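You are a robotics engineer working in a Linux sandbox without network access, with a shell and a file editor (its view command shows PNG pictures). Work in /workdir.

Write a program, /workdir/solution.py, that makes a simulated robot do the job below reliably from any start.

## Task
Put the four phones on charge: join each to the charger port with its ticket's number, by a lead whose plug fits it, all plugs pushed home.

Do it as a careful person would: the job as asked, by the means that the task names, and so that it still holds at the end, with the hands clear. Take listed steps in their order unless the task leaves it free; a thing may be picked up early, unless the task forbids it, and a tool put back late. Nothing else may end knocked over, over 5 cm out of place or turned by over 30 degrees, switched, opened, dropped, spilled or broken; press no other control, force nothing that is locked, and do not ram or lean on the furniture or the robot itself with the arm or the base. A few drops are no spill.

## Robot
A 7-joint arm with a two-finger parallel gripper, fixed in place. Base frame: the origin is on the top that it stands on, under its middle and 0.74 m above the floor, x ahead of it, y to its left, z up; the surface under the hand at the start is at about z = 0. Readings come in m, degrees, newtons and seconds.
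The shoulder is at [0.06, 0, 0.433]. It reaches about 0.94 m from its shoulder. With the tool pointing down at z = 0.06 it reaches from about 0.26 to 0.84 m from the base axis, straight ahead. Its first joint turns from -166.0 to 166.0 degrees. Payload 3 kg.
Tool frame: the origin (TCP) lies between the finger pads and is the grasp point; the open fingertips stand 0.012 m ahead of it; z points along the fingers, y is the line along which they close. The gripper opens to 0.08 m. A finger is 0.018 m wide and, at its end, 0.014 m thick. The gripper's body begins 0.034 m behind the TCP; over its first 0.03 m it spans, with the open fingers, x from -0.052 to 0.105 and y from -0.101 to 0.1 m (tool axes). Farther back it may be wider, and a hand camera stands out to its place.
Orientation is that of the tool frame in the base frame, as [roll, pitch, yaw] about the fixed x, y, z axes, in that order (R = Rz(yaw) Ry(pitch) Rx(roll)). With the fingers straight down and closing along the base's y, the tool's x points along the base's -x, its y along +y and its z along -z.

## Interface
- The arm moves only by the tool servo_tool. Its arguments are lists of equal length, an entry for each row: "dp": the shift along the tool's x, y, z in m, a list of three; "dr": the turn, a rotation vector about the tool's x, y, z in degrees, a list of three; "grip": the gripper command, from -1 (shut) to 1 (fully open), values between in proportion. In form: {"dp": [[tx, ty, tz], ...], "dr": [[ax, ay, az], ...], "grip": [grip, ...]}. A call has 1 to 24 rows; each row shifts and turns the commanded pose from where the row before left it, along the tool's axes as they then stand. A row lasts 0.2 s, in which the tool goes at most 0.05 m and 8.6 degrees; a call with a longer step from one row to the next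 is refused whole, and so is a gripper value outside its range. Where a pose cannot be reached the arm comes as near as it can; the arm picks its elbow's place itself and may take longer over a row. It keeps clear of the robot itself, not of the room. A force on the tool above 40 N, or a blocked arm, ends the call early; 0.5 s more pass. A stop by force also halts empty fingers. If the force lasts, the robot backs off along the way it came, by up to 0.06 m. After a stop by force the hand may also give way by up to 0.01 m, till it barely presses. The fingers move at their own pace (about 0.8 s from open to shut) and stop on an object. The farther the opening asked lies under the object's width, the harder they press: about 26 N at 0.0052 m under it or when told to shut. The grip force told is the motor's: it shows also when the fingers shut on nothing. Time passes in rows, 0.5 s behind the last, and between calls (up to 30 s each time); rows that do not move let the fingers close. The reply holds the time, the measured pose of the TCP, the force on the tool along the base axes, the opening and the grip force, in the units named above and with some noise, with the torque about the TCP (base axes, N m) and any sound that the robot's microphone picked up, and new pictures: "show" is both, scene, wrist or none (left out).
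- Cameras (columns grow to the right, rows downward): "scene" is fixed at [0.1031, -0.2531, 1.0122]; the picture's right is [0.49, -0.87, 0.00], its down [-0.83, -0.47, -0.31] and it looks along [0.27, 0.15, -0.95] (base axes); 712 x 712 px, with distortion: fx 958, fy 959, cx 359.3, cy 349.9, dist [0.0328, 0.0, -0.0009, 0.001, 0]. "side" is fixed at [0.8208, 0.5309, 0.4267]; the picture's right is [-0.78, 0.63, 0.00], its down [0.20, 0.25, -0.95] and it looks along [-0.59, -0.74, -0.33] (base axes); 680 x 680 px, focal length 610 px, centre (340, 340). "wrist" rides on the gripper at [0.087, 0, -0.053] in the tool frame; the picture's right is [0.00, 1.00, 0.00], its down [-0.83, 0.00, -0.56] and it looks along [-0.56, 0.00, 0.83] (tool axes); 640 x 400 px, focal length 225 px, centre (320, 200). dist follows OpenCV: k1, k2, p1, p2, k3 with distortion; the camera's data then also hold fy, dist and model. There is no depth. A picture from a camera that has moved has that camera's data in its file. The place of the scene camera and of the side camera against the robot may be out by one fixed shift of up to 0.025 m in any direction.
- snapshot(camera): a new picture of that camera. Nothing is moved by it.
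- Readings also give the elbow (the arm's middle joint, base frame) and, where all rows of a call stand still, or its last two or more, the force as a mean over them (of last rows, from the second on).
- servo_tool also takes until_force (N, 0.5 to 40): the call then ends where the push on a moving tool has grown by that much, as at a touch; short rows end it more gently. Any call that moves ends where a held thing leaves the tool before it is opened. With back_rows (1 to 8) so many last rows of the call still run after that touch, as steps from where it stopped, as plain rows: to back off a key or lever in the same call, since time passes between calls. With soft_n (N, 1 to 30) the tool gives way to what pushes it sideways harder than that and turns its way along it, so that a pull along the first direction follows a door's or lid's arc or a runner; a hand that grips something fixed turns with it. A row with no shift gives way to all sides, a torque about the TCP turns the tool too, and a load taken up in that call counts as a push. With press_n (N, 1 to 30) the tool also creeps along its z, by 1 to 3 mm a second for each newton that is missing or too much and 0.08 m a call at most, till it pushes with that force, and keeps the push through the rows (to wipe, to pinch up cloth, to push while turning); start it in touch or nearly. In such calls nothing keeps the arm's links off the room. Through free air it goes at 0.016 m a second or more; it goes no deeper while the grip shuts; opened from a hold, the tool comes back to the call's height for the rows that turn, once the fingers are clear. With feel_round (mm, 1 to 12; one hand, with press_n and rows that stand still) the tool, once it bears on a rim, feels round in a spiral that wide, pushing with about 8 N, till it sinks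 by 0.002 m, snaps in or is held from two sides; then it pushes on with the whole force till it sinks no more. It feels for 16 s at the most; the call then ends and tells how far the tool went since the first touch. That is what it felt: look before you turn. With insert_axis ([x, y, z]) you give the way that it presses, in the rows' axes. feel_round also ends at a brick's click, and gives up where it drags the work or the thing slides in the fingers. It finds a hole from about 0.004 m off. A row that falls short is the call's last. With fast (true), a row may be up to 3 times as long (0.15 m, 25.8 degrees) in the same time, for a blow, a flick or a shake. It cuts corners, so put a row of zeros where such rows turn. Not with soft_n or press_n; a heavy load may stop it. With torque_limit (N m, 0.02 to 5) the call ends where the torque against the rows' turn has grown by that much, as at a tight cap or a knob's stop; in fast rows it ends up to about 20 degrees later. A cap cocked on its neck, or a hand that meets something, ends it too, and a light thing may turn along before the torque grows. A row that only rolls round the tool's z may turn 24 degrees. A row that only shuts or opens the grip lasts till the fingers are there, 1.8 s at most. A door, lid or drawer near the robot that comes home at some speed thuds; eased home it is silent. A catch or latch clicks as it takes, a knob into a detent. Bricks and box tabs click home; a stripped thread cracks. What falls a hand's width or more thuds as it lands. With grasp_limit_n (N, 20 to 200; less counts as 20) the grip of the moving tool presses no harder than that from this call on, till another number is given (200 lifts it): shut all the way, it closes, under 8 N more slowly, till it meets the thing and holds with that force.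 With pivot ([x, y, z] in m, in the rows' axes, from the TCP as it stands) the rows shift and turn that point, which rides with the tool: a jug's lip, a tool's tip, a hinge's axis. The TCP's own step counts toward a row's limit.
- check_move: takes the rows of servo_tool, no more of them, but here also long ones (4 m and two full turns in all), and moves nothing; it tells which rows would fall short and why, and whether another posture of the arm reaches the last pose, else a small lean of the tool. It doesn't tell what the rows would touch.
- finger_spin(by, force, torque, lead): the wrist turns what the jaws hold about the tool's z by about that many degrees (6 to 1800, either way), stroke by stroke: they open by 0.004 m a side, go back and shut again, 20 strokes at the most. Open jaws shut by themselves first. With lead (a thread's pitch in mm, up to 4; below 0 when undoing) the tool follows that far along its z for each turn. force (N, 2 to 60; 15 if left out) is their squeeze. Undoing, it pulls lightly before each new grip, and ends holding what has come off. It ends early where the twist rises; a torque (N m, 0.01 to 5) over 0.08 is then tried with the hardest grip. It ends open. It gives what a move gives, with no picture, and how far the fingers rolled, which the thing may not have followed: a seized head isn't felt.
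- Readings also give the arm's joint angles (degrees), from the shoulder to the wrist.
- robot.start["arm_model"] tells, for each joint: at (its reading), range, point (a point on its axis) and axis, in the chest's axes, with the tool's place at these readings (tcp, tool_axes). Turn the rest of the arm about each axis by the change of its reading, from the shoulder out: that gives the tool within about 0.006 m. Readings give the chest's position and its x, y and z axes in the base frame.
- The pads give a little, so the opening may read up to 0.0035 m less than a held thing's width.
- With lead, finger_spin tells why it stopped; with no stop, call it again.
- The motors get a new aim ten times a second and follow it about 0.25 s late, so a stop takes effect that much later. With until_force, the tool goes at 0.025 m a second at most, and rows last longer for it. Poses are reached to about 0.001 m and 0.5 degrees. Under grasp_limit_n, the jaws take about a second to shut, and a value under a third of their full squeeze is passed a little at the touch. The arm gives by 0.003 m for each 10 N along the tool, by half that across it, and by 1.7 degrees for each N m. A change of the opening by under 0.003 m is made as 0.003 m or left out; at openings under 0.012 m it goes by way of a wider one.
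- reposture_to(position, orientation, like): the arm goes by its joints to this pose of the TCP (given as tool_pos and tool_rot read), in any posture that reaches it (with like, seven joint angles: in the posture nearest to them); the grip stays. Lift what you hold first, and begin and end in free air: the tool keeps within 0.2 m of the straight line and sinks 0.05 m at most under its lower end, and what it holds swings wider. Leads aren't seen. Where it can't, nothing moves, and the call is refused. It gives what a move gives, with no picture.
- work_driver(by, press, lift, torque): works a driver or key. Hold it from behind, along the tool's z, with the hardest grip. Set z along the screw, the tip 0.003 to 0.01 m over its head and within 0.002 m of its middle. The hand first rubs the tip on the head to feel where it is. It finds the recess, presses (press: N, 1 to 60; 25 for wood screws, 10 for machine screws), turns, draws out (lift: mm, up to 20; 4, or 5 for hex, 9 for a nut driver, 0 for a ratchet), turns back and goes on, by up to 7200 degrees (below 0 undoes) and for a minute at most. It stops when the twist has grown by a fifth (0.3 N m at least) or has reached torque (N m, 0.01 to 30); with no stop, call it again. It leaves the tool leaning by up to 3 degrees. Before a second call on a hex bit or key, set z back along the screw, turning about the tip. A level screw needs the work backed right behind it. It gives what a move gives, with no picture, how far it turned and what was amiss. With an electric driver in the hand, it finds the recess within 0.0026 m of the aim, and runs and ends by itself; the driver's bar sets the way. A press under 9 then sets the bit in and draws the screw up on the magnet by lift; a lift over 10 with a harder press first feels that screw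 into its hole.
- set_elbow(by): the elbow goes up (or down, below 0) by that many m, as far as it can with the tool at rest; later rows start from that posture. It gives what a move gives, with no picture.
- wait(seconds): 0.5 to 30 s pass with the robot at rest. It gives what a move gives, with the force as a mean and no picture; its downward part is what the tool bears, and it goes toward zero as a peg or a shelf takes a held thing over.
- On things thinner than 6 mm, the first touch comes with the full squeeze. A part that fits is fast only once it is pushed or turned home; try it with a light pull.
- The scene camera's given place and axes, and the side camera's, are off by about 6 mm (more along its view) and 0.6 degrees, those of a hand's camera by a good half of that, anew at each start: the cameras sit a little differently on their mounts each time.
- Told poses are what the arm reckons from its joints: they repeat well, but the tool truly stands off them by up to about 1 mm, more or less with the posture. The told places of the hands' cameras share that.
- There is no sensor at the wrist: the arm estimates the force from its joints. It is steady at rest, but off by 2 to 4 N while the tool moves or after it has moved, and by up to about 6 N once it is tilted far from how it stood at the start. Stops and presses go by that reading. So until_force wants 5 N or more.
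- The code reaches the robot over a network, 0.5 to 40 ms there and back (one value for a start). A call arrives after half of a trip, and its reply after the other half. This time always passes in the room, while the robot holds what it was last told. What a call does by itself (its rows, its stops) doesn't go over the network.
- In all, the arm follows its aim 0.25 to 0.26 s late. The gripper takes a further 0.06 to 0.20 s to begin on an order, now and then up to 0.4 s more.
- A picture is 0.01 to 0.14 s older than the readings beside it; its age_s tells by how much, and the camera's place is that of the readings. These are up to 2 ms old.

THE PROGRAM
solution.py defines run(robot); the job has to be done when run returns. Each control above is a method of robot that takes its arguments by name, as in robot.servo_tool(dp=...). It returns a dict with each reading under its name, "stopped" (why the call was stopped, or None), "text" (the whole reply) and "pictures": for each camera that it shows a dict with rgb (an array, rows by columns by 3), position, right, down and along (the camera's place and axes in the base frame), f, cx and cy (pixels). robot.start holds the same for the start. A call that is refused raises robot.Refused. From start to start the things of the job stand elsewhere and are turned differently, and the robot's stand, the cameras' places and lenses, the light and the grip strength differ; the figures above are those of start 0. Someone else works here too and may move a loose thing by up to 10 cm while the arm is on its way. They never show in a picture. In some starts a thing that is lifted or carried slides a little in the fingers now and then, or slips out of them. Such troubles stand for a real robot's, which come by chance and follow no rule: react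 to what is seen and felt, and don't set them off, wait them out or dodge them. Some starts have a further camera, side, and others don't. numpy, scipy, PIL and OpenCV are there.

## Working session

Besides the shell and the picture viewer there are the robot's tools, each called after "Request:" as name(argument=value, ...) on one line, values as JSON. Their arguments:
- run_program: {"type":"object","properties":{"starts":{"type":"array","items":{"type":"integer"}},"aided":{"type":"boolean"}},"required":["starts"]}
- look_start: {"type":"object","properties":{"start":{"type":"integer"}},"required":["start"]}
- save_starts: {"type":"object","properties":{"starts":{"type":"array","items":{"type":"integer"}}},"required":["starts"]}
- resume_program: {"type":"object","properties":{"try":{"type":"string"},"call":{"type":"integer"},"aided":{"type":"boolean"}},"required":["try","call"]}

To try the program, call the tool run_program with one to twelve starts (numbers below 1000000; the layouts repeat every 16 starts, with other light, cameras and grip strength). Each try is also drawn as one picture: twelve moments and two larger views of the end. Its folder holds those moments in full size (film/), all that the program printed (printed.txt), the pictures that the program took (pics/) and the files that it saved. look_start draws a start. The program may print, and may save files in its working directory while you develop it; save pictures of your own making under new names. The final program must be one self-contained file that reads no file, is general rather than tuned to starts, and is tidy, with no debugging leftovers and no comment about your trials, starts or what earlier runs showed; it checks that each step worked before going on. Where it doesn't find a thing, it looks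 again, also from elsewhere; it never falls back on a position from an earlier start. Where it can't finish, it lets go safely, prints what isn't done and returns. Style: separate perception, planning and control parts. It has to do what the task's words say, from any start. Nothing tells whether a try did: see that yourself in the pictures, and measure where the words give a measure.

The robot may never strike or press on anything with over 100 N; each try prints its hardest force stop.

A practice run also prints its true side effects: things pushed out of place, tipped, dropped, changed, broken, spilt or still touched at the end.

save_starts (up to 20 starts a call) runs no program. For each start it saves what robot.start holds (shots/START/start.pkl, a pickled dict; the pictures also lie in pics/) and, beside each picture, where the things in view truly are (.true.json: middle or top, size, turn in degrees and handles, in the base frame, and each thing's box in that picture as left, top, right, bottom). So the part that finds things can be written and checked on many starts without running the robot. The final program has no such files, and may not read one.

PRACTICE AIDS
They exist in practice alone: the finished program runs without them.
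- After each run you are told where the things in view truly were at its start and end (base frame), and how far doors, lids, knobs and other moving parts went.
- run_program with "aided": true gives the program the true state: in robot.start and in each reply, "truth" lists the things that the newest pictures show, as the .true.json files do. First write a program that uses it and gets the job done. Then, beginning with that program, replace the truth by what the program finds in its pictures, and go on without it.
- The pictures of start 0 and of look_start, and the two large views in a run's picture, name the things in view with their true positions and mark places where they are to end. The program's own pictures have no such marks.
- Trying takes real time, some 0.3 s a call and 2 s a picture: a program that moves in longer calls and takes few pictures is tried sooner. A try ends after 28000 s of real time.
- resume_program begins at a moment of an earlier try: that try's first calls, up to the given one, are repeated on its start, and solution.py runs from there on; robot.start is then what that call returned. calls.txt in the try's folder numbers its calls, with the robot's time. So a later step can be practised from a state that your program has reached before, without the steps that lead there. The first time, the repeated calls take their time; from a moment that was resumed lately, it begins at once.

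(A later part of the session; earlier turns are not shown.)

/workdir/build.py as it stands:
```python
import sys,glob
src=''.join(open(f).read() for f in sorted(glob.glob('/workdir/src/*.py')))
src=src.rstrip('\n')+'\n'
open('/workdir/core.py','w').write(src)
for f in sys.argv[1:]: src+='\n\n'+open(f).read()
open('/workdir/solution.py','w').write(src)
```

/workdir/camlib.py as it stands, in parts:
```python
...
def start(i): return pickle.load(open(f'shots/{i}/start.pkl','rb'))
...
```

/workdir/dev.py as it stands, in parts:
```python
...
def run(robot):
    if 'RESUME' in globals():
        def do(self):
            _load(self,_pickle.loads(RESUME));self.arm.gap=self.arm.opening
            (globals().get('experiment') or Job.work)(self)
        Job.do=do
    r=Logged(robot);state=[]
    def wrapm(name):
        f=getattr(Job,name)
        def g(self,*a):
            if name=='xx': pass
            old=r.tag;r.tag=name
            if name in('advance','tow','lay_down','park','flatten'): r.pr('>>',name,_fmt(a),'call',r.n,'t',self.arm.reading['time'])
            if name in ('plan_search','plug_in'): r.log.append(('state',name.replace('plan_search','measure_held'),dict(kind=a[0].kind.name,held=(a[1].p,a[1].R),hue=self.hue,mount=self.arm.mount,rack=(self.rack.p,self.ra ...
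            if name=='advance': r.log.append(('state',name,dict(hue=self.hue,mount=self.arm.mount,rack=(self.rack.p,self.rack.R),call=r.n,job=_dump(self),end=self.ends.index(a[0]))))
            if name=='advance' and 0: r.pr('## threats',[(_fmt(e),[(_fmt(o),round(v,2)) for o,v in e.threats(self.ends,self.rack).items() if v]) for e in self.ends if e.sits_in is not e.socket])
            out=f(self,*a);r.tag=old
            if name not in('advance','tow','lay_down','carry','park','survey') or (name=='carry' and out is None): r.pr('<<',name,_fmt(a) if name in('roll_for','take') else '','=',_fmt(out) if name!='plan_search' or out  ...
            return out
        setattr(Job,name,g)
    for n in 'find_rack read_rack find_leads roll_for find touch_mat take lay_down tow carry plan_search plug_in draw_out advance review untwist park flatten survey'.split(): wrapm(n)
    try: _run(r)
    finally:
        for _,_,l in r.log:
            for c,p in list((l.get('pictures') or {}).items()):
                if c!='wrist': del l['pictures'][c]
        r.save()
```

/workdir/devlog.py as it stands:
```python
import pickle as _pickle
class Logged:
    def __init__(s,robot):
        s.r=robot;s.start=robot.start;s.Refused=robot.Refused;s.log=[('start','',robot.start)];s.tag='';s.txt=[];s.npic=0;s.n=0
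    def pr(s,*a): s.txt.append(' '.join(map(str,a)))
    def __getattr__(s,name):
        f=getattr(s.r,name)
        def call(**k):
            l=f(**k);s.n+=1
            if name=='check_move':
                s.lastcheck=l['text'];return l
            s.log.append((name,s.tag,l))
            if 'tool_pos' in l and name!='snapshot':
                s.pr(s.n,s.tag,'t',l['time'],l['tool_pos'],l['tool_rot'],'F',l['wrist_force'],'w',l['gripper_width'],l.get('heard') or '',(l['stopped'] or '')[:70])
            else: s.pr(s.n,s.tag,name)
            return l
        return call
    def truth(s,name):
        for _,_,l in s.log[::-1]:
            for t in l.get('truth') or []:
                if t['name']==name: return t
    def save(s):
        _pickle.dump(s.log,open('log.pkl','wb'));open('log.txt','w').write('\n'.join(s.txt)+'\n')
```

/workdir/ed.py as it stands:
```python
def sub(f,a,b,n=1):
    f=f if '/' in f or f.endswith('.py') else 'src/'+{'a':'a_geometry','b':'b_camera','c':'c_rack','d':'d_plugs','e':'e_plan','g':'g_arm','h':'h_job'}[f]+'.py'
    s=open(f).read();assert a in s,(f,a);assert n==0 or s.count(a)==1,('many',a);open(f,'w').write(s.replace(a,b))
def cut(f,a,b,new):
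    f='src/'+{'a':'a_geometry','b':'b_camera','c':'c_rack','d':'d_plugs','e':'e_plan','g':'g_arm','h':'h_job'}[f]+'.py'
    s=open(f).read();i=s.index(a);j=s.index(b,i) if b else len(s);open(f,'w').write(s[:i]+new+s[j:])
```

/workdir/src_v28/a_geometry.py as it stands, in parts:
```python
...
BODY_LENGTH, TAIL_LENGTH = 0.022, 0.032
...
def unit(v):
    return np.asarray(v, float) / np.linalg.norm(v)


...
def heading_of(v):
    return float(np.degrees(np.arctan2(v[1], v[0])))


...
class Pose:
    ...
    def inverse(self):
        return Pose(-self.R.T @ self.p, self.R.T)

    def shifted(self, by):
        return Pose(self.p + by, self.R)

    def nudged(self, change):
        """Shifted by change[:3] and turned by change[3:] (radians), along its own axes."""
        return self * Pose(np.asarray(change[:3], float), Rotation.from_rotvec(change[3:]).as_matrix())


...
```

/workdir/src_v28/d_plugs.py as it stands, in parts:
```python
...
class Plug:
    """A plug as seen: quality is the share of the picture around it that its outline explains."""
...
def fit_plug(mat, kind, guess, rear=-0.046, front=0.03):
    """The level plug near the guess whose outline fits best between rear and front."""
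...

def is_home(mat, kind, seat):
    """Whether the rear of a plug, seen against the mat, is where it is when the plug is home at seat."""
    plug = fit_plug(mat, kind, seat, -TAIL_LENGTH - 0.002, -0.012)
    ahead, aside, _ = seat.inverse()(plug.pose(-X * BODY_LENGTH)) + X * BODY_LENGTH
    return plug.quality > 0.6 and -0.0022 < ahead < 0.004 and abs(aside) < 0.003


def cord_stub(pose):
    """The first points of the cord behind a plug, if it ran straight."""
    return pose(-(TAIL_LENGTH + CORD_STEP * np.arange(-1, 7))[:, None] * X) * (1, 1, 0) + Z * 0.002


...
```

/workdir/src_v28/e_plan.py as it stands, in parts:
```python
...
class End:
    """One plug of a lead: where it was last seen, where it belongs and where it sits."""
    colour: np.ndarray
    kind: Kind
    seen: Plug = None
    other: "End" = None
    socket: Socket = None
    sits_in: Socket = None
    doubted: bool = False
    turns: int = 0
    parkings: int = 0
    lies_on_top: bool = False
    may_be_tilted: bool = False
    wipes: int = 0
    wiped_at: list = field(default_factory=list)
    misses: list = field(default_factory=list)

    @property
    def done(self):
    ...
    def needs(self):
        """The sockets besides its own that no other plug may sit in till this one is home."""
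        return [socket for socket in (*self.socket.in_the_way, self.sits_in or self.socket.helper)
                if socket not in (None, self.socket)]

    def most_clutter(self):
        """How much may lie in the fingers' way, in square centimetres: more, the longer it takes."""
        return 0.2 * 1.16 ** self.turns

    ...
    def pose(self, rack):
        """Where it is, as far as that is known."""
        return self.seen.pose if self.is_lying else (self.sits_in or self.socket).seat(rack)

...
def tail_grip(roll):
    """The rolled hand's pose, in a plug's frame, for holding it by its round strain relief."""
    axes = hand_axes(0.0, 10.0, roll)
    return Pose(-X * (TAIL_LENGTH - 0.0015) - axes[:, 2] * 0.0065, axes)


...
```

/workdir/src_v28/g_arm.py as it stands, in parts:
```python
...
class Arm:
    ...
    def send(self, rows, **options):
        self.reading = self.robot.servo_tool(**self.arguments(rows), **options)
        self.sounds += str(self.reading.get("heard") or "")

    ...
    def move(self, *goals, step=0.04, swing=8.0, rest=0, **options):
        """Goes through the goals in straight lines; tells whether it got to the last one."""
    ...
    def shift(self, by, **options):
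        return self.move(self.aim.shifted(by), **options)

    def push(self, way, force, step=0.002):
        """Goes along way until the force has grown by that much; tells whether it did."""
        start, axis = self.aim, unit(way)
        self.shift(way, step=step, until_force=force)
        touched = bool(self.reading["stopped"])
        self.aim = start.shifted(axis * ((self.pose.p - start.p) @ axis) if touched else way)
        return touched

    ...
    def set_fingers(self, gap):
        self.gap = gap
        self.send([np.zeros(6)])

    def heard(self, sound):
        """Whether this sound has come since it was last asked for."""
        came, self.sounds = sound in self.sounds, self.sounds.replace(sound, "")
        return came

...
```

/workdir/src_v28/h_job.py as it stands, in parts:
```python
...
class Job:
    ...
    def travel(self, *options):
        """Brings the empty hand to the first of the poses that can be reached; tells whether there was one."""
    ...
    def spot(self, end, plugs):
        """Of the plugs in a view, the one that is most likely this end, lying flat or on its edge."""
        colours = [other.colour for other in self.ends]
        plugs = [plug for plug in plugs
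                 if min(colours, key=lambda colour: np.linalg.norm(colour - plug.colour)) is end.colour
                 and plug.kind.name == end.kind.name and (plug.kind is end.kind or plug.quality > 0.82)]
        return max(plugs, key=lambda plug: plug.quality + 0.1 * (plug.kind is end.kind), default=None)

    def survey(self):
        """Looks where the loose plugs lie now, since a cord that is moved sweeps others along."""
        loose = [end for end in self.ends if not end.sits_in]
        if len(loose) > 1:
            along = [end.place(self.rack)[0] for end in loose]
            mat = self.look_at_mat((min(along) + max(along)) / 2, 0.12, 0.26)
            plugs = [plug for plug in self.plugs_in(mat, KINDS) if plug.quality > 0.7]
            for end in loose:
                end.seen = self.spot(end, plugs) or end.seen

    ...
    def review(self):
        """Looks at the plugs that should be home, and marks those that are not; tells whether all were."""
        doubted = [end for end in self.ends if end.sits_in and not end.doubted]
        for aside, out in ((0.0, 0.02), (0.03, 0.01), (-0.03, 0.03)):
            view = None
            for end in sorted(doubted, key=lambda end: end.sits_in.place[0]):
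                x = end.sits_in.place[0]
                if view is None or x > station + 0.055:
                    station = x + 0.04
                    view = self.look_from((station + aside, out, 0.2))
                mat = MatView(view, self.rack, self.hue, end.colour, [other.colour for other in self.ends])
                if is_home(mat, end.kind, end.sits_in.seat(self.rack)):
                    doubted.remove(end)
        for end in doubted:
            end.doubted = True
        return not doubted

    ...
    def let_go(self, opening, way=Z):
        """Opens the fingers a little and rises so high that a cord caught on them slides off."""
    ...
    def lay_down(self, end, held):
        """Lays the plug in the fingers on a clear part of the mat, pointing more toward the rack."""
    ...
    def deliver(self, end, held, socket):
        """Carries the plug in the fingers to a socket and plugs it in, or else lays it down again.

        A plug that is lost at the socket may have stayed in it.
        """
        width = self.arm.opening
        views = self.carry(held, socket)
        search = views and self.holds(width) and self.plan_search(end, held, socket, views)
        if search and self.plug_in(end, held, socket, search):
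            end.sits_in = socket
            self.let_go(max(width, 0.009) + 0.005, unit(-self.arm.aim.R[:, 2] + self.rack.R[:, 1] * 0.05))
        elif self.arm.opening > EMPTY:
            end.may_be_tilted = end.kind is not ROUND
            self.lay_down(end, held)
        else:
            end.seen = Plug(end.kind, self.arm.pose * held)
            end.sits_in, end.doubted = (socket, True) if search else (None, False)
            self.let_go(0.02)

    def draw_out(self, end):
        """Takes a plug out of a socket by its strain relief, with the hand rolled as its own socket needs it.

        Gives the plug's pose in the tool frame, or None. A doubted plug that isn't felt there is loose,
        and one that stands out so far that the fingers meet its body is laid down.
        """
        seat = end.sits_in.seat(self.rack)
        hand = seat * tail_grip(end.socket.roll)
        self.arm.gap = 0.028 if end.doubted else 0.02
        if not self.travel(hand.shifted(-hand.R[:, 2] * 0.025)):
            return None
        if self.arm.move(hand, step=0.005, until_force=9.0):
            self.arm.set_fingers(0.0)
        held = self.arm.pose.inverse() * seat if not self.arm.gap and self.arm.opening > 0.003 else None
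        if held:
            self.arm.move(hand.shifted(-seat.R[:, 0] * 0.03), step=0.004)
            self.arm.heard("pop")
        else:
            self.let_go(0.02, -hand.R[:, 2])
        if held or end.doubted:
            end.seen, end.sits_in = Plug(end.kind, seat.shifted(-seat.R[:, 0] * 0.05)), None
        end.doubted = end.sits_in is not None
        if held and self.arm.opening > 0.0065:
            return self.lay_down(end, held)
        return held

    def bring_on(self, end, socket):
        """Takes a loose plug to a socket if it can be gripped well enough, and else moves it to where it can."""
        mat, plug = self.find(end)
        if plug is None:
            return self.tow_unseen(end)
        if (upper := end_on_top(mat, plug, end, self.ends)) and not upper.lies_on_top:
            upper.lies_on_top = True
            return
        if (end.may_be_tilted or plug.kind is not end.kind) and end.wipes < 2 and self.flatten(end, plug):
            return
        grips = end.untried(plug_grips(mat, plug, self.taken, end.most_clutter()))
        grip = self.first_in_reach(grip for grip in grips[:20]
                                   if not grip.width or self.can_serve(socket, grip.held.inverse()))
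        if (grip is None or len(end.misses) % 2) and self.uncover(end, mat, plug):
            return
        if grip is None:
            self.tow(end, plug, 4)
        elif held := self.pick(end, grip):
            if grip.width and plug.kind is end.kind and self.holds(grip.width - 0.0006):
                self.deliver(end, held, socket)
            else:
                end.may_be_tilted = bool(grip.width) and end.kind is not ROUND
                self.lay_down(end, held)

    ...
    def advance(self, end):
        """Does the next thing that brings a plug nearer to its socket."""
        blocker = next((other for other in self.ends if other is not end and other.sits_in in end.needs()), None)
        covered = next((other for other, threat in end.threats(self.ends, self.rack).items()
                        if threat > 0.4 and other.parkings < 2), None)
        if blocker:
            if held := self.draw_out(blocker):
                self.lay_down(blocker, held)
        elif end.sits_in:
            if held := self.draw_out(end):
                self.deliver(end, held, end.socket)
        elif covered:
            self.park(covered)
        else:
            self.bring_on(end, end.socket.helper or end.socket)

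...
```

```bash
cd /workdir && export OMP_NUM_THREADS=1; python3 - <<'E'
from ed import *
cut('d','def is_home(','def cord_stub','''def is_home(mat, kind, seat, most_askew):
    """Whether the rear of a plug, seen against the mat, is where it is when the plug is home at seat."""
    plug = fit_plug(mat, kind, seat, -TAIL_LENGTH - 0.002, -0.012)
    error = seat.inverse() * plug.pose
    ahead, aside, _ = error(-X * BODY_LENGTH) + X * BODY_LENGTH
    return (plug.quality > 0.6 and -0.0022 < ahead < 0.004 and abs(aside) < 0.003
            and abs(heading_of(error.R[:, 0])) < most_askew)


''')
sub('e','''    doubted: bool = False
''','''    doubted: bool = False
    pressed_again: bool = False
''')
sub('e','''    def most_clutter(self):''','''    def most_askew(self):
        """How far it may stand askew in its socket: less while another push is easy and yet to be tried."""
        return 8.0 if self.pressed_again or self.needs() else 2.0

    def most_clutter(self):''')
sub('h','is_home(mat, end.kind, end.sits_in.seat(self.rack)):','is_home(mat, end.kind, end.sits_in.seat(self.rack), end.most_askew()):')
cut('h','        colours = [other.colour for other in self.ends]\n        plugs = [plug','    def survey','''        def is_alike(plug):
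            rivals = [other.colour for other in self.ends if not other.sits_in or plug.quality < 0.8]
            return min(rivals, key=lambda colour: np.linalg.norm(colour - plug.colour)) is end.colour

        plugs = [plug for plug in plugs if is_alike(plug) and plug.kind.name == end.kind.name
                 and (plug.kind is end.kind or plug.quality > 0.82)]
        return max(plugs, key=lambda plug: plug.quality + 0.1 * (plug.kind is end.kind), default=None)

''')
sub('h','''            end.sits_in = socket
            self.let_go(max(width, 0.009) + 0.005, unit(-self.arm.aim.R[:, 2] + self.rack.R[:, 1] * 0.05))
''','''            end.sits_in = socket
            self.leave_seated()
''')
sub('h','''        width = self.arm.opening
        views = self.carry''','''        width, end.pressed_again = self.arm.opening, False
        views = self.carry''')
cut('h','    def draw_out(','    def bring_on','''    def leave_seated(self):
        self.let_go(max(self.arm.opening, 0.009) + 0.005, unit(-self.arm.aim.R[:, 2] + self.rack.R[:, 1] * 0.05))

    def take_seated(self, end, opening):
        """Grips a plug in a socket by its strain relief, with the hand rolled as its own socket needs it.

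        Tells whether the fingers hold it.
        """
        hand = end.sits_in.seat(self.rack) * tail_grip(end.socket.roll)
        self.arm.gap = opening
        if not self.travel(hand.shifted(-hand.R[:, 2] * 0.025)):
            return False
        if self.arm.move(hand, step=0.005, until_force=9.0):
            self.arm.set_fingers(0.0)
            if self.arm.opening > 0.003:
                return True
        self.let_go(0.02, -hand.R[:, 2])
        return False

    def press_again(self, end):
        """Gives a plug that doesn't look quite home another straight push."""
        if self.take_seated(end, 0.02):
            self.arm.push(-self.rack.R[:, 1] * 0.02, 18.0)
            self.leave_seated()
        end.pressed_again, end.doubted = True, False
        self.review()

    def draw_out(self, end):
        """Takes a plug out of a socket; gives its pose in the tool frame, or None.

        A doubted plug that isn't felt there is loose, and one that stands out so far that the fingers
        meet its body is laid down.
        """
        seat, held = end.sits_in.seat(self.rack), None
        if self.take_seated(end, 0.028 if end.doubted else 0.02):
            held = self.arm.pose.inverse() * seat
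            self.arm.shift(-seat.R[:, 0] * 0.03, step=0.004)
            self.arm.heard("pop")
        if held or end.doubted:
            end.seen, end.sits_in = Plug(end.kind, seat.shifted(-seat.R[:, 0] * 0.05)), None
        end.doubted = end.sits_in is not None
        if held and self.arm.opening > 0.0065:
            return self.lay_down(end, held)
        return held

''')
sub('h','''        elif end.sits_in:
            if held''','''        elif end.sits_in is end.socket and not end.pressed_again:
            self.press_again(end)
        elif end.sits_in:
            if held''')
E
grep -n "def needs" -A5 src/e_plan.py; grep -n "def next_end" -A18 src/e_plan.py
```

```text
66:    def needs(self):
67-        """The sockets besides its own that no other plug may sit in till this one is home."""
68-        return [socket for socket in (*self.socket.in_the_way, self.sits_in or self.socket.helper)
69-                if socket not in (None, self.socket)]
70-
71-    def most_askew(self):
174:def next_end(ends, rack):
175-    """The plug to work on, of those that are not home and not in another's way.
176-
177-    A wide plug goes before its other end, as it is the harder one to take once its cord is twisted; a
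178-    round one always waits for it, since it would lock a twist in. Stubborn ones wait. Of the rest it
179-    is the first whose cord will cover the least, and rather the upper of two that cross.
180-    """
181-    def rank(end):
182-        covers = sum(threat * (6 if other.kind is WIDE else 3) for other, threat in end.threats(ends, rack).items())
183-        is_second = end.kind is not WIDE and end.other in todo
184-        return (end.sits_in is None, is_second and end.kind is ROUND, end.turns // 8, is_second,
185-                round(covers) - 2 * end.lies_on_top)
186-
187-    todo = [end for end in ends if not end.done and end.turns < TURNS + 3 * bool(end.sits_in)]
188-    needed = [socket for end in ends if end in todo or (end.sits_in and not end.done) for socket in end.needs()]
189-    return min((end for end in todo if end.socket not in needed), default=None, key=rank)
190-
191-
192-class SocketSearch:
```

```bash
cd /workdir && export OMP_NUM_THREADS=1; python3 - <<'E'
from ed import *
sub('h','0.02, 18.0)','0.02, 21.0)')
sub('dev.py',"park flatten survey'.split()","park flatten survey press_again take_seated'.split()")
sub('dev.py',"if name in('advance','tow','lay_down','park','flatten'):","if name in('advance','tow','lay_down','park','flatten','press_again'):")
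E
cat > x12.py <<'E'
# practice only: press every plug again, and let go of plugs on purpose in some starts
End.most_askew=lambda self: 8.0 if self.pressed_again or self.needs() else 0.0
_N=[0];_MODE=[None];_deliver=Job.deliver;_push_home=Job.push_home;_plug_in=Job.plug_in;_carry=Job.carry
def _drop(job,rise):
    a=job.arm;a.set_fingers(a.opening+0.012)
    if rise: a.shift(Z*0.03)
    else: a.send([np.zeros(6)]*2)
    a.set_fingers(0.0);job.robot.pr('>> DROP_'+_MODE[0]);_MODE[0]=None
def deliver(self,end,held,socket):
    seed=int(abs(self.robot.start['tool_pos'][0]*1e4+self.robot.start['tool_pos'][1]*1e4));_N[0]+=1
    _MODE[0]=('front','in','carry')[(seed+_N[0]//4)%3] if (_N[0]+seed//3)%4==0 and _N[0]<10 and (seed//12)%2 else None
    return _deliver(self,end,held,socket)
def push_home(self,inward,depth):
    if _MODE[0]=='in': _drop(self,True);return False
    return _push_home(self,inward,depth)
def plug_in(self,end,held,socket,search):
    if _MODE[0]=='front':
        self.arm.move(socket.seat(self.rack).nudged([-0.003-end.kind.tip_length,0.002,0,0,0,0])*held.inverse(),step=0.008);_drop(self,False)
    return _plug_in(self,end,held,socket,search)
def carry(self,held,socket):
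    out=_carry(self,held,socket)
    if _MODE[0]=='carry': _drop(self,False)
    return out
Job.deliver,Job.push_home,Job.plug_in,Job.carry=deliver,push_home,plug_in,carry
E
python3 build.py devlog.py dev.py x12.py && python3 -c "import solution" && cat sm.py
```

```text
import sys,re
for f in sys.argv[1:]:
    print('==',f);line=''
    for l in open(f'runs/{f}/log.txt'):
        l=l.strip()
        if l.startswith('>> advance'):
            print(line);m=re.match(r'>> advance \[End\((\w+),(.*)\)\] call (\d+) t (.*)',l);line=f'{m[3]} t{float(m[4]):.0f} {m[1]}{m[2]}:'
        elif l.startswith('>>'): line+=' '+l.split()[1].upper()+(re.search(r'End(\(.*?\))',l)[1] if 'park' in l else '')
        elif l.startswith('<< find '): line+=' '+(re.sub(r'.*Plug\(\w+,\[(.*), [\d.]+\],(.*)\)\]',r'(\1 \2)',l) if 'Plug' in l else 'NOTFOUND')
        elif l.startswith('<< take'): line+=' '+re.sub(r'<< take .*Grip\(lean (.*),cost.*= (.*)',r'take[\1]=\2',l)
        elif l.startswith('<< plug_in'): line+=' in='+l.split()[-1]
        elif l.startswith('<< plan_search') and (not re.search(r'roll -?0.0',l) or 'phone 2' in l): line+=' '+l.split('= ')[-1]
        elif l.startswith('<< flatten') and 'False' in l: line+='=False'
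        elif l.startswith('<< draw_out'): line+=' out'+('=None' if 'None' in l else '')
        elif l.startswith('<< review'): line+=' review='+l.split()[-1]
        elif l.startswith('<< untwist'): line+=' untwist'
        elif l.startswith('<< carry'): line+=' carry=False'
        elif l.startswith('<< roll_for') and '0.0000' not in l.split()[-1][:6]: line+=' '+l[3:]
        elif 'passed its limit' in l or 'blocked' in l: line+=' !!FORCE(%s %s)'%tuple(l.split()[:2])
        elif (' pop' in l and 'draw_out' not in l) or 'thud' in l: line+=' !!SOUND(%s)'%' '.join(l.split()[:2]+l.split()[-1:])
        elif 'left the' in l or 'slid' in l: line+=' !!SLIP(%s)'%l.split()[0]
    print(line)
```

Request:
run_program(starts=[131,133,143,146,147,148,150,152,153,154,155,158], aided=true)

```text
start 131: the program ran to its end; ended at 738 s after 602 calls; force stops 0; side effects: none; picture: runs/029_start131/film.png
truly, at the start (base frame, m): black charging lead middle [0.617, 0.203, 0.002]; black wide plug middle [0.661, 0.088, 0.004], turned -146.0 degrees; black round plug middle [0.709, 0.117, 0.004], turned -146.0 degrees; white charging lead middle [0.429, 0.323, 0.002]; white wide plug middle [0.406, 0.202, 0.004], turned -177.0 degrees; white flat plug middle [0.462, 0.206, 0.004], turned -177.0 degrees; grey charging lead middle [0.327, 0.284, 0.003]; grey wide plug middle [0.304, 0.163, 0.004], turned 156.0 degrees; grey round plug middle [0.252, 0.184, 0.004], turned 156.0 degrees; orange charging lead middle [0.32, 0.349, 0.002]; orange wide plug middle [0.302, 0.227, 0.004], turned 158.0 degrees; orange flat plug middle [0.25, 0.249, 0.004], turned 158.0 degrees
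truly, at the end (base frame, m): black charging lead middle [0.465, 0.212, 0.018]; black wide plug middle [0.441, 0.097, 0.039], turned 180.0 degrees; black round plug middle [0.507, 0.094, 0.035], turned 180.0 degrees; white charging lead middle [0.467, 0.202, 0.015]; white wide plug middle [0.373, 0.097, 0.039], turned 180.0 degrees; white flat plug middle [0.586, 0.099, 0.033], turned -175.0 degrees; grey charging lead middle [0.322, 0.204, 0.021]; grey wide plug middle [0.339, 0.097, 0.039], turned 180.0 degrees; grey round plug middle [0.272, 0.094, 0.035], turned 0.0 degrees; orange charging lead middle [0.309, 0.201, 0.015]; orange wide plug middle [0.407, 0.097, 0.039], turned -180.0 degrees; orange flat plug middle [0.194, 0.098, 0.034], turned 177.0 degrees; black customer phone middle [0.587, 0.016, 0.035], turned 180.0 degrees; blue customer phone middle [0.507, 0.029, 0.035], turned -180.0 degrees; red customer phone middle [0.272, 0.029, 0.035], turned 180.0 degrees
All four phones are joined to their ports.

start 133: the program ran to its end; ended at 726 s after 615 calls; force stops 2, the hardest at 40 N; side effects: none; picture: runs/029_start133/film.png
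truly, at the start (base frame, m): black charging lead middle [0.558, 0.118, 0.003]; black wide plug middle [0.584, -0.002, 0.004], turned -155.0 degrees; black round plug middle [0.635, 0.02, 0.004], turned -154.0 degrees; white charging lead middle [0.526, 0.15, 0.003]; white wide plug middle [0.438, 0.068, 0.004], turned 152.0 degrees; white flat plug middle [0.488, 0.031, 0.004], turned 146.0 degrees; grey charging lead middle [0.287, 0.101, 0.002]; grey wide plug middle [0.313, -0.018, 0.004], turned 178.0 degrees; grey round plug middle [0.257, -0.022, 0.004], turned 179.0 degrees; orange charging lead middle [0.275, 0.161, 0.003]; orange wide plug middle [0.3, 0.042, 0.004], turned -175.0 degrees; orange flat plug middle [0.245, 0.042, 0.004], turned 178.0 degrees
truly, at the end (base frame, m): black charging lead middle [0.531, 0.057, 0.016]; black wide plug middle [0.491, -0.053, 0.039], turned 180.0 degrees; black round plug middle [0.557, -0.056, 0.035], turned -179.0 degrees; white charging lead middle [0.505, 0.041, 0.02]; white wide plug middle [0.423, -0.053, 0.039], turned -180.0 degrees; white flat plug middle [0.637, -0.053, 0.035], turned -180.0 degrees; grey charging lead middle [0.357, 0.064, 0.016]; grey wide plug middle [0.389, -0.053, 0.039], turned -180.0 degrees; grey round plug middle [0.322, -0.056, 0.035], turned -180.0 degrees; orange charging lead middle [0.349, 0.055, 0.02]; orange wide plug middle [0.457, -0.053, 0.039], turned -180.0 degrees; orange flat plug middle [0.242, -0.052, 0.035], turned -180.0 degrees; black customer phone middle [0.637, -0.134, 0.035], turned -180.0 degrees; blue customer phone middle [0.558, -0.121, 0.035], turned -180.0 degrees; red customer phone middle [0.322, -0.121, 0.035], turned -180.0 degrees
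All four phones are joined to their ports.

start 143: the program ran to its end; ended at 632 s after 542 calls; force stops 0; side effects: none; picture: runs/029_start143/film.png
truly, at the start (base frame, m): black charging lead middle [0.58, 0.31, 0.002]; black wide plug middle [0.575, 0.187, 0.004], turned -169.0 degrees; black round plug middle [0.63, 0.195, 0.004], turned -169.0 degrees; white charging lead middle [0.475, 0.326, 0.002]; white wide plug middle [0.461, 0.204, 0.004], turned -174.0 degrees; white flat plug middle [0.516, 0.212, 0.004], turned -174.0 degrees; grey charging lead middle [0.348, 0.262, 0.002]; grey wide plug middle [0.32, 0.142, 0.004], turned 153.0 degrees; grey round plug middle [0.269, 0.166, 0.004], turned 153.0 degrees; orange charging lead middle [0.253, 0.358, 0.002]; orange wide plug middle [0.299, 0.244, 0.004], turned -171.0 degrees; orange flat plug middle [0.243, 0.237, 0.004], turned -171.0 degrees; blue customer phone middle [0.558, 0.029, 0.035], turned 180.0 degrees; black customer phone middle [0.637, 0.016, 0.035], turned 180.0 degrees; red customer phone middle [0.322, 0.029, 0.035], turned 180.0 degrees; white customer phone middle [0.243, 0.016, 0.035], turned 180.0 degrees
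truly, at the end (base frame, m): black charging lead middle [0.549, 0.21, 0.018]; black wide plug middle [0.491, 0.097, 0.039], turned 180.0 degrees; black round plug middle [0.558, 0.094, 0.035], turned 180.0 degrees; white charging lead middle [0.528, 0.204, 0.016]; white wide plug middle [0.423, 0.097, 0.039], turned 180.0 degrees; white flat plug middle [0.637, 0.097, 0.035], turned -180.0 degrees; grey charging lead middle [0.372, 0.212, 0.017]; grey wide plug middle [0.389, 0.097, 0.039], turned 180.0 degrees; grey round plug middle [0.322, 0.094, 0.035], turned 179.0 degrees; orange charging lead middle [0.345, 0.204, 0.019]; orange wide plug middle [0.457, 0.097, 0.039], turned -180.0 degrees; orange flat plug middle [0.242, 0.098, 0.035], turned -180.0 degrees; black customer phone middle [0.637, 0.016, 0.035], turned 180.0 degrees; blue customer phone middle [0.558, 0.029, 0.035], turned 180.0 degrees; red customer phone middle [0.322, 0.029, 0.035], turned 180.0 degrees
All four phones are joined to their ports.

start 146: the program ran to its end; ended at 644 s after 571 calls; force stops 0; side effects: none; picture: runs/029_start146/film.png
truly, at the start (base frame, m): black charging lead middle [0.661, -0.332, 0.002]; black wide plug middle [0.538, -0.338, 0.004], turned 106.0 degrees; black round plug middle [0.551, -0.392, 0.004], turned 106.0 degrees; white charging lead middle [0.547, -0.266, 0.002]; white wide plug middle [0.434, -0.313, 0.004], turned 126.0 degrees; white flat plug middle [0.468, -0.358, 0.004], turned 126.0 degrees; grey charging lead middle [0.479, -0.164, 0.002]; grey wide plug middle [0.376, -0.232, 0.004], turned 110.0 degrees; grey round plug middle [0.354, -0.18, 0.004], turned 110.0 degrees; orange charging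 lead middle [0.398, -0.009, 0.002]; orange wide plug middle [0.294, -0.074, 0.004], turned 109.0 degrees; orange flat plug middle [0.277, -0.021, 0.004], turned 109.0 degrees; blue customer phone middle [0.345, -0.445, 0.035], turned 135.0 degrees; red customer phone middle [0.178, -0.278, 0.035], turned 135.0 degrees; black customer phone middle [0.391, -0.51, 0.035], turned 135.0 degrees; white customer phone middle [0.113, -0.231, 0.035], turned 135.0 degrees
truly, at the end (base frame, m): black charging lead middle [0.444, -0.284, 0.017]; black wide plug middle [0.345, -0.35, 0.039], turned 135.0 degrees; black round plug middle [0.39, -0.399, 0.035], turned 135.0 degrees; white charging lead middle [0.447, -0.299, 0.018]; white wide plug middle [0.297, -0.301, 0.039], turned 135.0 degrees; white flat plug middle [0.449, -0.452, 0.035], turned 135.0 degrees; grey charging lead middle [0.345, -0.188, 0.017]; grey wide plug middle [0.273, -0.277, 0.039], turned 135.0 degrees; grey round plug middle [0.223, -0.232, 0.035], turned 135.0 degrees; orange charging lead middle [0.316, -0.169, 0.02]; orange wide plug middle [0.321, -0.325, 0.039], turned 135.0 degrees; orange flat plug middle [0.17, -0.173, 0.035], turned 135.0 degrees; black customer phone middle [0.391, -0.51, 0.035], turned 135.0 degrees; blue customer phone middle [0.344, -0.445, 0.035], turned 135.0 degrees; red customer phone middle [0.178, -0.278, 0.035], turned 135.0 degrees
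All four phones are joined to their ports.

start 147: the program ran to its end; ended at 752 s after 651 calls; force stops 0; side effects: none; picture: runs/029_start147/film.png
truly, at the start (base frame, m): black charging lead middle [0.617, 0.203, 0.002]; black wide plug middle [0.661, 0.088, 0.004], turned -146.0 degrees; black round plug middle [0.709, 0.117, 0.004], turned -146.0 degrees; white charging lead middle [0.429, 0.323, 0.002]; white wide plug middle [0.406, 0.202, 0.004], turned -177.0 degrees; white flat plug middle [0.462, 0.206, 0.004], turned -177.0 degrees; grey charging lead middle [0.327, 0.284, 0.003]; grey wide plug middle [0.304, 0.163, 0.004], turned 156.0 degrees; grey round plug middle [0.252, 0.184, 0.004], turned 156.0 degrees; orange charging lead middle [0.32, 0.349, 0.002]; orange wide plug middle [0.302, 0.227, 0.004], turned 158.0 degrees; orange flat plug middle [0.25, 0.249, 0.004], turned 158.0 degrees; blue customer phone middle [0.508, 0.029, 0.035], turned 180.0 degrees; black customer phone middle [0.587, 0.016, 0.035], turned 180.0 degrees; red customer phone middle [0.272, 0.029, 0.035], turned 180.0 degrees; white customer phone middle [0.193, 0.016, 0.035], turned 180.0 degrees
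truly, at the end (base frame, m): black charging lead middle [0.479, 0.213, 0.017]; black wide plug middle [0.441, 0.097, 0.04], turned 180.0 degrees; black round plug middle [0.508, 0.094, 0.035], turned 180.0 degrees; white charging lead middle [0.465, 0.202, 0.019]; white wide plug middle [0.373, 0.097, 0.039], turned 180.0 degrees; white flat plug middle [0.586, 0.097, 0.035], turned -180.0 degrees; grey charging lead middle [0.321, 0.207, 0.02]; grey wide plug middle [0.339, 0.097, 0.039], turned 180.0 degrees; grey round plug middle [0.272, 0.094, 0.035], turned -180.0 degrees; orange charging lead middle [0.316, 0.197, 0.034]; orange wide plug middle [0.407, 0.097, 0.039], turned -180.0 degrees; orange flat plug middle [0.193, 0.097, 0.035], turned 0.0 degrees; black customer phone middle [0.587, 0.016, 0.035], turned -180.0 degrees; blue customer phone middle [0.508, 0.029, 0.035], turned 180.0 degrees; red customer phone middle [0.272, 0.029, 0.035], turned -180.0 degrees
All four phones are joined to their ports.

start 148: the program ran to its end; ended at 511 s after 467 calls; force stops 0; side effects: none; picture: runs/029_start148/film.png
truly, at the start (base frame, m): black charging lead middle [0.697, 0.353, 0.002]; black wide plug middle [0.662, 0.235, 0.004], turned 176.0 degrees; black round plug middle [0.717, 0.229, 0.004], turned 176.0 degrees; white charging lead middle [0.508, 0.368, 0.002]; white wide plug middle [0.481, 0.248, 0.004], turned -179.0 degrees; white flat plug middle [0.537, 0.25, 0.004], turned -179.0 degrees; grey charging lead middle [0.324, 0.321, 0.002]; grey wide plug middle [0.371, 0.207, 0.004], turned -171.0 degrees; grey round plug middle [0.316, 0.196, 0.004], turned -171.0 degrees; orange charging lead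 middle [0.194, 0.396, 0.002]; orange wide plug middle [0.256, 0.29, 0.004], turned -163.0 degrees; orange flat plug middle [0.202, 0.274, 0.004], turned -163.0 degrees; white customer phone middle [0.243, 0.066, 0.035], turned 180.0 degrees; red customer phone middle [0.322, 0.079, 0.035], turned 180.0 degrees
truly, at the end (base frame, m): black charging lead middle [0.513, 0.263, 0.019]; black wide plug middle [0.491, 0.147, 0.039], turned 180.0 degrees; black round plug middle [0.557, 0.144, 0.035], turned -180.0 degrees; white charging lead middle [0.528, 0.254, 0.018]; white wide plug middle [0.423, 0.147, 0.039], turned 180.0 degrees; white flat plug middle [0.637, 0.147, 0.035], turned 180.0 degrees; grey charging lead middle [0.368, 0.263, 0.017]; grey wide plug middle [0.389, 0.147, 0.039], turned 180.0 degrees; grey round plug middle [0.322, 0.144, 0.035], turned 180.0 degrees; orange charging lead middle [0.347, 0.255, 0.019]; orange wide plug middle [0.457, 0.147, 0.039], turned 180.0 degrees; orange flat plug middle [0.244, 0.147, 0.035], turned 180.0 degrees; black customer phone middle [0.637, 0.066, 0.035], turned 180.0 degrees; blue customer phone middle [0.558, 0.079, 0.035], turned -180.0 degrees; red customer phone middle [0.322, 0.079, 0.035], turned 180.0 degrees
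All four phones are joined to their ports.

start 150: the program ran to its end; ended at 1034 s after 854 calls; force stops 0; side effects: none; picture: runs/029_start150/film.png
truly, at the start (base frame, m): black charging lead middle [0.52, 0.319, 0.004]; black wide plug middle [0.545, 0.19, 0.005], turned -153.0 degrees; black round plug middle [0.597, 0.229, 0.004], turned -161.0 degrees; white charging lead middle [0.495, 0.286, 0.003]; white wide plug middle [0.402, 0.205, 0.004], turned 146.0 degrees; white flat plug middle [0.448, 0.174, 0.004], turned 145.0 degrees; grey charging lead middle [0.318, 0.304, 0.002]; grey wide plug middle [0.344, 0.184, 0.004], turned 179.0 degrees; grey round plug middle [0.288, 0.183, 0.004], turned 179.0 degrees; orange charging lead middle [0.153, 0.356, 0.002]; orange wide plug middle [0.213, 0.248, 0.004], turned -164.0 degrees; orange flat plug middle [0.159, 0.234, 0.004], turned -164.0 degrees; blue customer phone middle [0.508, 0.029, 0.035], turned 180.0 degrees; black customer phone middle [0.587, 0.016, 0.035], turned -180.0 degrees; red customer phone middle [0.272, 0.029, 0.035], turned 180.0 degrees
truly, at the end (base frame, m): black charging lead middle [0.456, 0.211, 0.016]; black wide plug middle [0.441, 0.097, 0.039], turned 180.0 degrees; black round plug middle [0.507, 0.094, 0.035], turned 180.0 degrees; white charging lead middle [0.49, 0.192, 0.018]; white wide plug middle [0.373, 0.097, 0.039], turned 180.0 degrees; white flat plug middle [0.586, 0.097, 0.035], turned -180.0 degrees; grey charging lead middle [0.325, 0.211, 0.017]; grey wide plug middle [0.339, 0.097, 0.039], turned 180.0 degrees; grey round plug middle [0.272, 0.094, 0.035], turned 180.0 degrees; orange charging lead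 middle [0.294, 0.204, 0.018]; orange wide plug middle [0.407, 0.097, 0.039], turned -180.0 degrees; orange flat plug middle [0.194, 0.098, 0.035], turned 180.0 degrees; black customer phone middle [0.587, 0.016, 0.035], turned -180.0 degrees; blue customer phone middle [0.507, 0.029, 0.035], turned -180.0 degrees; red customer phone middle [0.271, 0.029, 0.035], turned 180.0 degrees
All four phones are joined to their ports.

start 152: the program ran to its end; ended at 654 s after 578 calls; force stops 2, the hardest at 40 N; side effects: none; picture: runs/029_start152/film.png
truly, at the start (base frame, m): black charging lead middle [0.612, -0.215, 0.002]; black wide plug middle [0.535, -0.311, 0.004], turned 155.0 degrees; black round plug middle [0.584, -0.337, 0.004], turned 155.0 degrees; white charging lead middle [0.54, -0.105, 0.002]; white wide plug middle [0.417, -0.109, 0.004], turned 105.0 degrees; white flat plug middle [0.433, -0.163, 0.004], turned 105.0 degrees; grey charging lead middle [0.408, 0.044, 0.002]; grey wide plug middle [0.378, -0.075, 0.004], turned 152.0 degrees; grey round plug middle [0.327, -0.051, 0.004], turned 152.0 degrees; orange charging lead middle [0.271, 0.149, 0.002]; orange wide plug middle [0.246, 0.029, 0.004], turned 155.0 degrees; orange flat plug middle [0.195, 0.053, 0.004], turned 155.0 degrees; blue customer phone middle [0.38, -0.339, 0.035], turned 135.0 degrees; black customer phone middle [0.427, -0.404, 0.035], turned 135.0 degrees; red customer phone middle [0.213, -0.172, 0.035], turned 135.0 degrees; white customer phone middle [0.148, -0.125, 0.035], turned 135.0 degrees
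truly, at the end (base frame, m): black charging lead middle [0.488, -0.185, 0.017]; black wide plug middle [0.38, -0.243, 0.039], turned 135.0 degrees; black round plug middle [0.425, -0.293, 0.035], turned 135.0 degrees; white charging lead middle [0.483, -0.194, 0.018]; white wide plug middle [0.332, -0.195, 0.039], turned 135.0 degrees; white flat plug middle [0.484, -0.346, 0.035], turned 135.0 degrees; grey charging lead middle [0.367, -0.065, 0.017]; grey wide plug middle [0.308, -0.171, 0.039], turned 135.0 degrees; grey round plug middle [0.259, -0.126, 0.035], turned 135.0 degrees; orange charging lead middle [0.357, -0.067, 0.02]; orange wide plug middle [0.356, -0.22, 0.039], turned 135.0 degrees; orange flat plug middle [0.206, -0.068, 0.035], turned 135.0 degrees; black customer phone middle [0.427, -0.404, 0.035], turned 135.0 degrees; blue customer phone middle [0.379, -0.339, 0.035], turned 135.0 degrees; red customer phone middle [0.213, -0.172, 0.035], turned 135.0 degrees
All four phones are joined to their ports.

start 153: the program ran to its end; ended at 678 s after 571 calls; force stops 1, the hardest at 40 N; side effects: none; picture: runs/029_start153/film.png
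truly, at the start (base frame, m): black charging lead middle [0.668, 0.078, 0.002]; black wide plug middle [0.704, -0.04, 0.004], turned -150.0 degrees; black round plug middle [0.753, -0.014, 0.004], turned -150.0 degrees; white charging lead middle [0.471, 0.14, 0.002]; white wide plug middle [0.461, 0.018, 0.004], turned -173.0 degrees; white flat plug middle [0.516, 0.027, 0.004], turned -171.0 degrees; grey charging lead middle [0.446, 0.144, 0.002]; grey wide plug middle [0.416, 0.025, 0.004], turned 154.0 degrees; grey round plug middle [0.365, 0.048, 0.004], turned 153.0 degrees; orange charging lead middle [0.204, 0.097, 0.002]; orange wide plug middle [0.231, -0.023, 0.004], turned 179.0 degrees; orange flat plug middle [0.175, -0.021, 0.004], turned 179.0 degrees; blue customer phone middle [0.558, -0.121, 0.035], turned 180.0 degrees; red customer phone middle [0.322, -0.121, 0.035], turned 180.0 degrees; black customer phone middle [0.637, -0.134, 0.035], turned 180.0 degrees; white customer phone middle [0.243, -0.134, 0.035], turned 180.0 degrees
truly, at the end (base frame, m): black charging lead middle [0.514, 0.063, 0.018]; black wide plug middle [0.491, -0.054, 0.039], turned -180.0 degrees; black round plug middle [0.559, -0.056, 0.035], turned 179.0 degrees; white charging lead middle [0.526, 0.054, 0.017]; white wide plug middle [0.423, -0.053, 0.039], turned 180.0 degrees; white flat plug middle [0.637, -0.053, 0.035], turned -180.0 degrees; grey charging lead middle [0.369, 0.062, 0.016]; grey wide plug middle [0.389, -0.054, 0.039], turned 180.0 degrees; grey round plug middle [0.322, -0.056, 0.035], turned -180.0 degrees; orange charging lead middle [0.348, 0.054, 0.019]; orange wide plug middle [0.457, -0.053, 0.039], turned -180.0 degrees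; orange flat plug middle [0.243, -0.053, 0.035], turned -180.0 degrees; black customer phone middle [0.636, -0.134, 0.035], turned 180.0 degrees; blue customer phone middle [0.558, -0.121, 0.035], turned 179.0 degrees; red customer phone middle [0.322, -0.121, 0.035], turned -180.0 degrees
All four phones are joined to their ports.

start 154: the program ran to its end; ended at 1470 s after 1071 calls; force stops 1, the hardest at 40 N; side effects: none; picture: runs/029_start154/film.png
truly, at the start (base frame, m): black charging lead middle [0.578, -0.152, 0.002]; black wide plug middle [0.529, -0.265, 0.005], turned 170.0 degrees; black round plug middle [0.584, -0.278, 0.004], turned 170.0 degrees; white charging lead middle [0.531, -0.183, 0.003]; white wide plug middle [0.432, -0.242, 0.004], turned 144.0 degrees; white flat plug middle [0.464, -0.292, 0.004], turned 135.0 degrees; grey charging lead middle [0.363, -0.079, 0.003]; grey wide plug middle [0.256, -0.137, 0.004], turned 105.0 degrees; grey round plug middle [0.239, -0.084, 0.004], turned 105.0 degrees; orange charging lead middle [0.451, 0.051, -0.002]; orange wide plug middle [0.375, -0.045, 0.004], turned 129.0 degrees; orange flat plug middle [0.341, 0.0, 0.004], turned 129.0 degrees; blue customer phone middle [0.345, -0.374, 0.035], turned 135.0 degrees; black customer phone middle [0.391, -0.439, 0.035], turned 135.0 degrees; red customer phone middle [0.178, -0.207, 0.035], turned 135.0 degrees
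truly, at the end (base frame, m): black charging lead middle [0.46, -0.229, 0.017]; black wide plug middle [0.345, -0.279, 0.039], turned 135.0 degrees; black round plug middle [0.391, -0.329, 0.035], turned 135.0 degrees; white charging lead middle [0.446, -0.23, 0.016]; white wide plug middle [0.297, -0.231, 0.039], turned 134.0 degrees; white flat plug middle [0.449, -0.381, 0.036], turned 135.0 degrees; grey charging lead middle [0.25, -0.117, 0.022]; grey wide plug middle [0.273, -0.206, 0.039], turned 134.0 degrees; grey round plug middle [0.223, -0.161, 0.035], turned 136.0 degrees; orange charging lead middle [0.273, -0.124, 0.04]; orange wide plug middle [0.321, -0.255, 0.039], turned -45.0 degrees; orange flat plug middle [0.17, -0.102, 0.035], turned -45.0 degrees; black customer phone middle [0.391, -0.439, 0.035], turned 135.0 degrees; blue customer phone middle [0.345, -0.374, 0.035], turned 135.0 degrees; red customer phone middle [0.177, -0.207, 0.035], turned 135.0 degrees
All four phones are joined to their ports.

start 155: the program ran to its end; ended at 841 s after 725 calls; force stops 0; side effects: none; picture: runs/029_start155/film.png
truly, at the start (base frame, m): black charging lead middle [0.612, 0.351, 0.002]; black wide plug middle [0.596, 0.229, 0.004], turned -175.0 degrees; black round plug middle [0.652, 0.232, 0.004], turned -175.0 degrees; white charging lead middle [0.506, 0.277, 0.002]; white wide plug middle [0.466, 0.16, 0.004], turned 174.0 degrees; white flat plug middle [0.522, 0.156, 0.004], turned 174.0 degrees; grey charging lead middle [0.414, 0.316, 0.002]; grey wide plug middle [0.404, 0.193, 0.004], turned 162.0 degrees; grey round plug middle [0.35, 0.208, 0.004], turned 162.0 degrees; orange charging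 lead middle [0.24, 0.366, 0.002]; orange wide plug middle [0.254, 0.244, 0.004], turned 173.0 degrees; orange flat plug middle [0.198, 0.251, 0.004], turned 173.0 degrees; blue customer phone middle [0.508, 0.029, 0.035], turned 180.0 degrees; red customer phone middle [0.272, 0.029, 0.035], turned 180.0 degrees; black customer phone middle [0.587, 0.016, 0.035], turned 180.0 degrees; white customer phone middle [0.193, 0.016, 0.035], turned 180.0 degrees
truly, at the end (base frame, m): black charging lead middle [0.463, 0.213, 0.018]; black wide plug middle [0.441, 0.097, 0.039], turned -180.0 degrees; black round plug middle [0.508, 0.094, 0.035], turned 180.0 degrees; white charging lead middle [0.478, 0.204, 0.017]; white wide plug middle [0.373, 0.097, 0.039], turned 180.0 degrees; white flat plug middle [0.587, 0.097, 0.035], turned -180.0 degrees; grey charging lead middle [0.324, 0.212, 0.017]; grey wide plug middle [0.339, 0.097, 0.039], turned 180.0 degrees; grey round plug middle [0.273, 0.094, 0.035], turned -180.0 degrees; orange charging lead middle [0.295, 0.205, 0.018]; orange wide plug middle [0.407, 0.097, 0.039], turned -179.0 degrees; orange flat plug middle [0.194, 0.098, 0.035], turned 180.0 degrees; black customer phone middle [0.587, 0.016, 0.035], turned -180.0 degrees; blue customer phone middle [0.508, 0.029, 0.035], turned 180.0 degrees; red customer phone middle [0.272, 0.029, 0.035], turned 180.0 degrees
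All four phones are joined to their ports.

start 158: the program ran to its end; ended at 2388 s after 1952 calls; force stops 1, the hardest at 40 N; side effects: none; picture: runs/029_start158/film.png
truly, at the start (base frame, m): black charging lead middle [0.668, -0.437, 0.002]; black wide plug middle [0.545, -0.432, 0.004], turned 101.0 degrees; black round plug middle [0.553, -0.487, 0.004], turned 101.0 degrees; white charging lead middle [0.537, -0.149, 0.002]; white wide plug middle [0.431, -0.212, 0.004], turned 134.0 degrees; white flat plug middle [0.471, -0.252, 0.004], turned 134.0 degrees; grey charging lead middle [0.357, -0.052, 0.003]; grey wide plug middle [0.289, -0.153, 0.004], turned 134.0 degrees; grey round plug middle [0.248, -0.115, 0.004], turned 134.0 degrees; orange charging lead middle [0.424, -0.021, 0.002]; orange wide plug middle [0.362, -0.128, 0.004], turned 136.0 degrees; orange flat plug middle [0.323, -0.088, 0.004], turned 136.0 degrees; blue customer phone middle [0.38, -0.409, 0.035], turned 135.0 degrees; red customer phone middle [0.213, -0.242, 0.035], turned 135.0 degrees; black customer phone middle [0.427, -0.474, 0.035], turned 135.0 degrees
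truly, at the end (base frame, m): black charging lead middle [0.521, -0.256, 0.01]; black wide plug middle [0.549, -0.174, 0.008], turned 34.0 degrees; black round plug middle [0.426, -0.362, 0.035], turned 136.0 degrees; white charging lead middle [0.477, -0.273, 0.02]; white wide plug middle [0.332, -0.266, 0.039], turned 135.0 degrees; white flat plug middle [0.484, -0.417, 0.035], turned 135.0 degrees; grey charging lead middle [0.344, -0.13, 0.015]; grey wide plug middle [0.309, -0.24, 0.038], turned 138.0 degrees; grey round plug middle [0.261, -0.195, 0.035], turned 135.0 degrees; orange charging lead middle [0.367, -0.023, 0.01]; orange wide plug middle [0.349, -0.134, 0.009], turned 41.0 degrees; orange flat plug middle [0.309, 0.087, 0.009], turned -113.0 degrees; red customer phone middle [0.214, -0.243, 0.035], turned 135.0 degrees; white customer phone middle [0.149, -0.196, 0.035], turned 135.0 degrees; blue customer phone middle [0.38, -0.409, 0.035], turned 136.0 degrees; black customer phone middle [0.426, -0.474, 0.035], turned 135.0 degrees
Not done: no plug is home in port 1, port 2, the phone with ticket 2.
```

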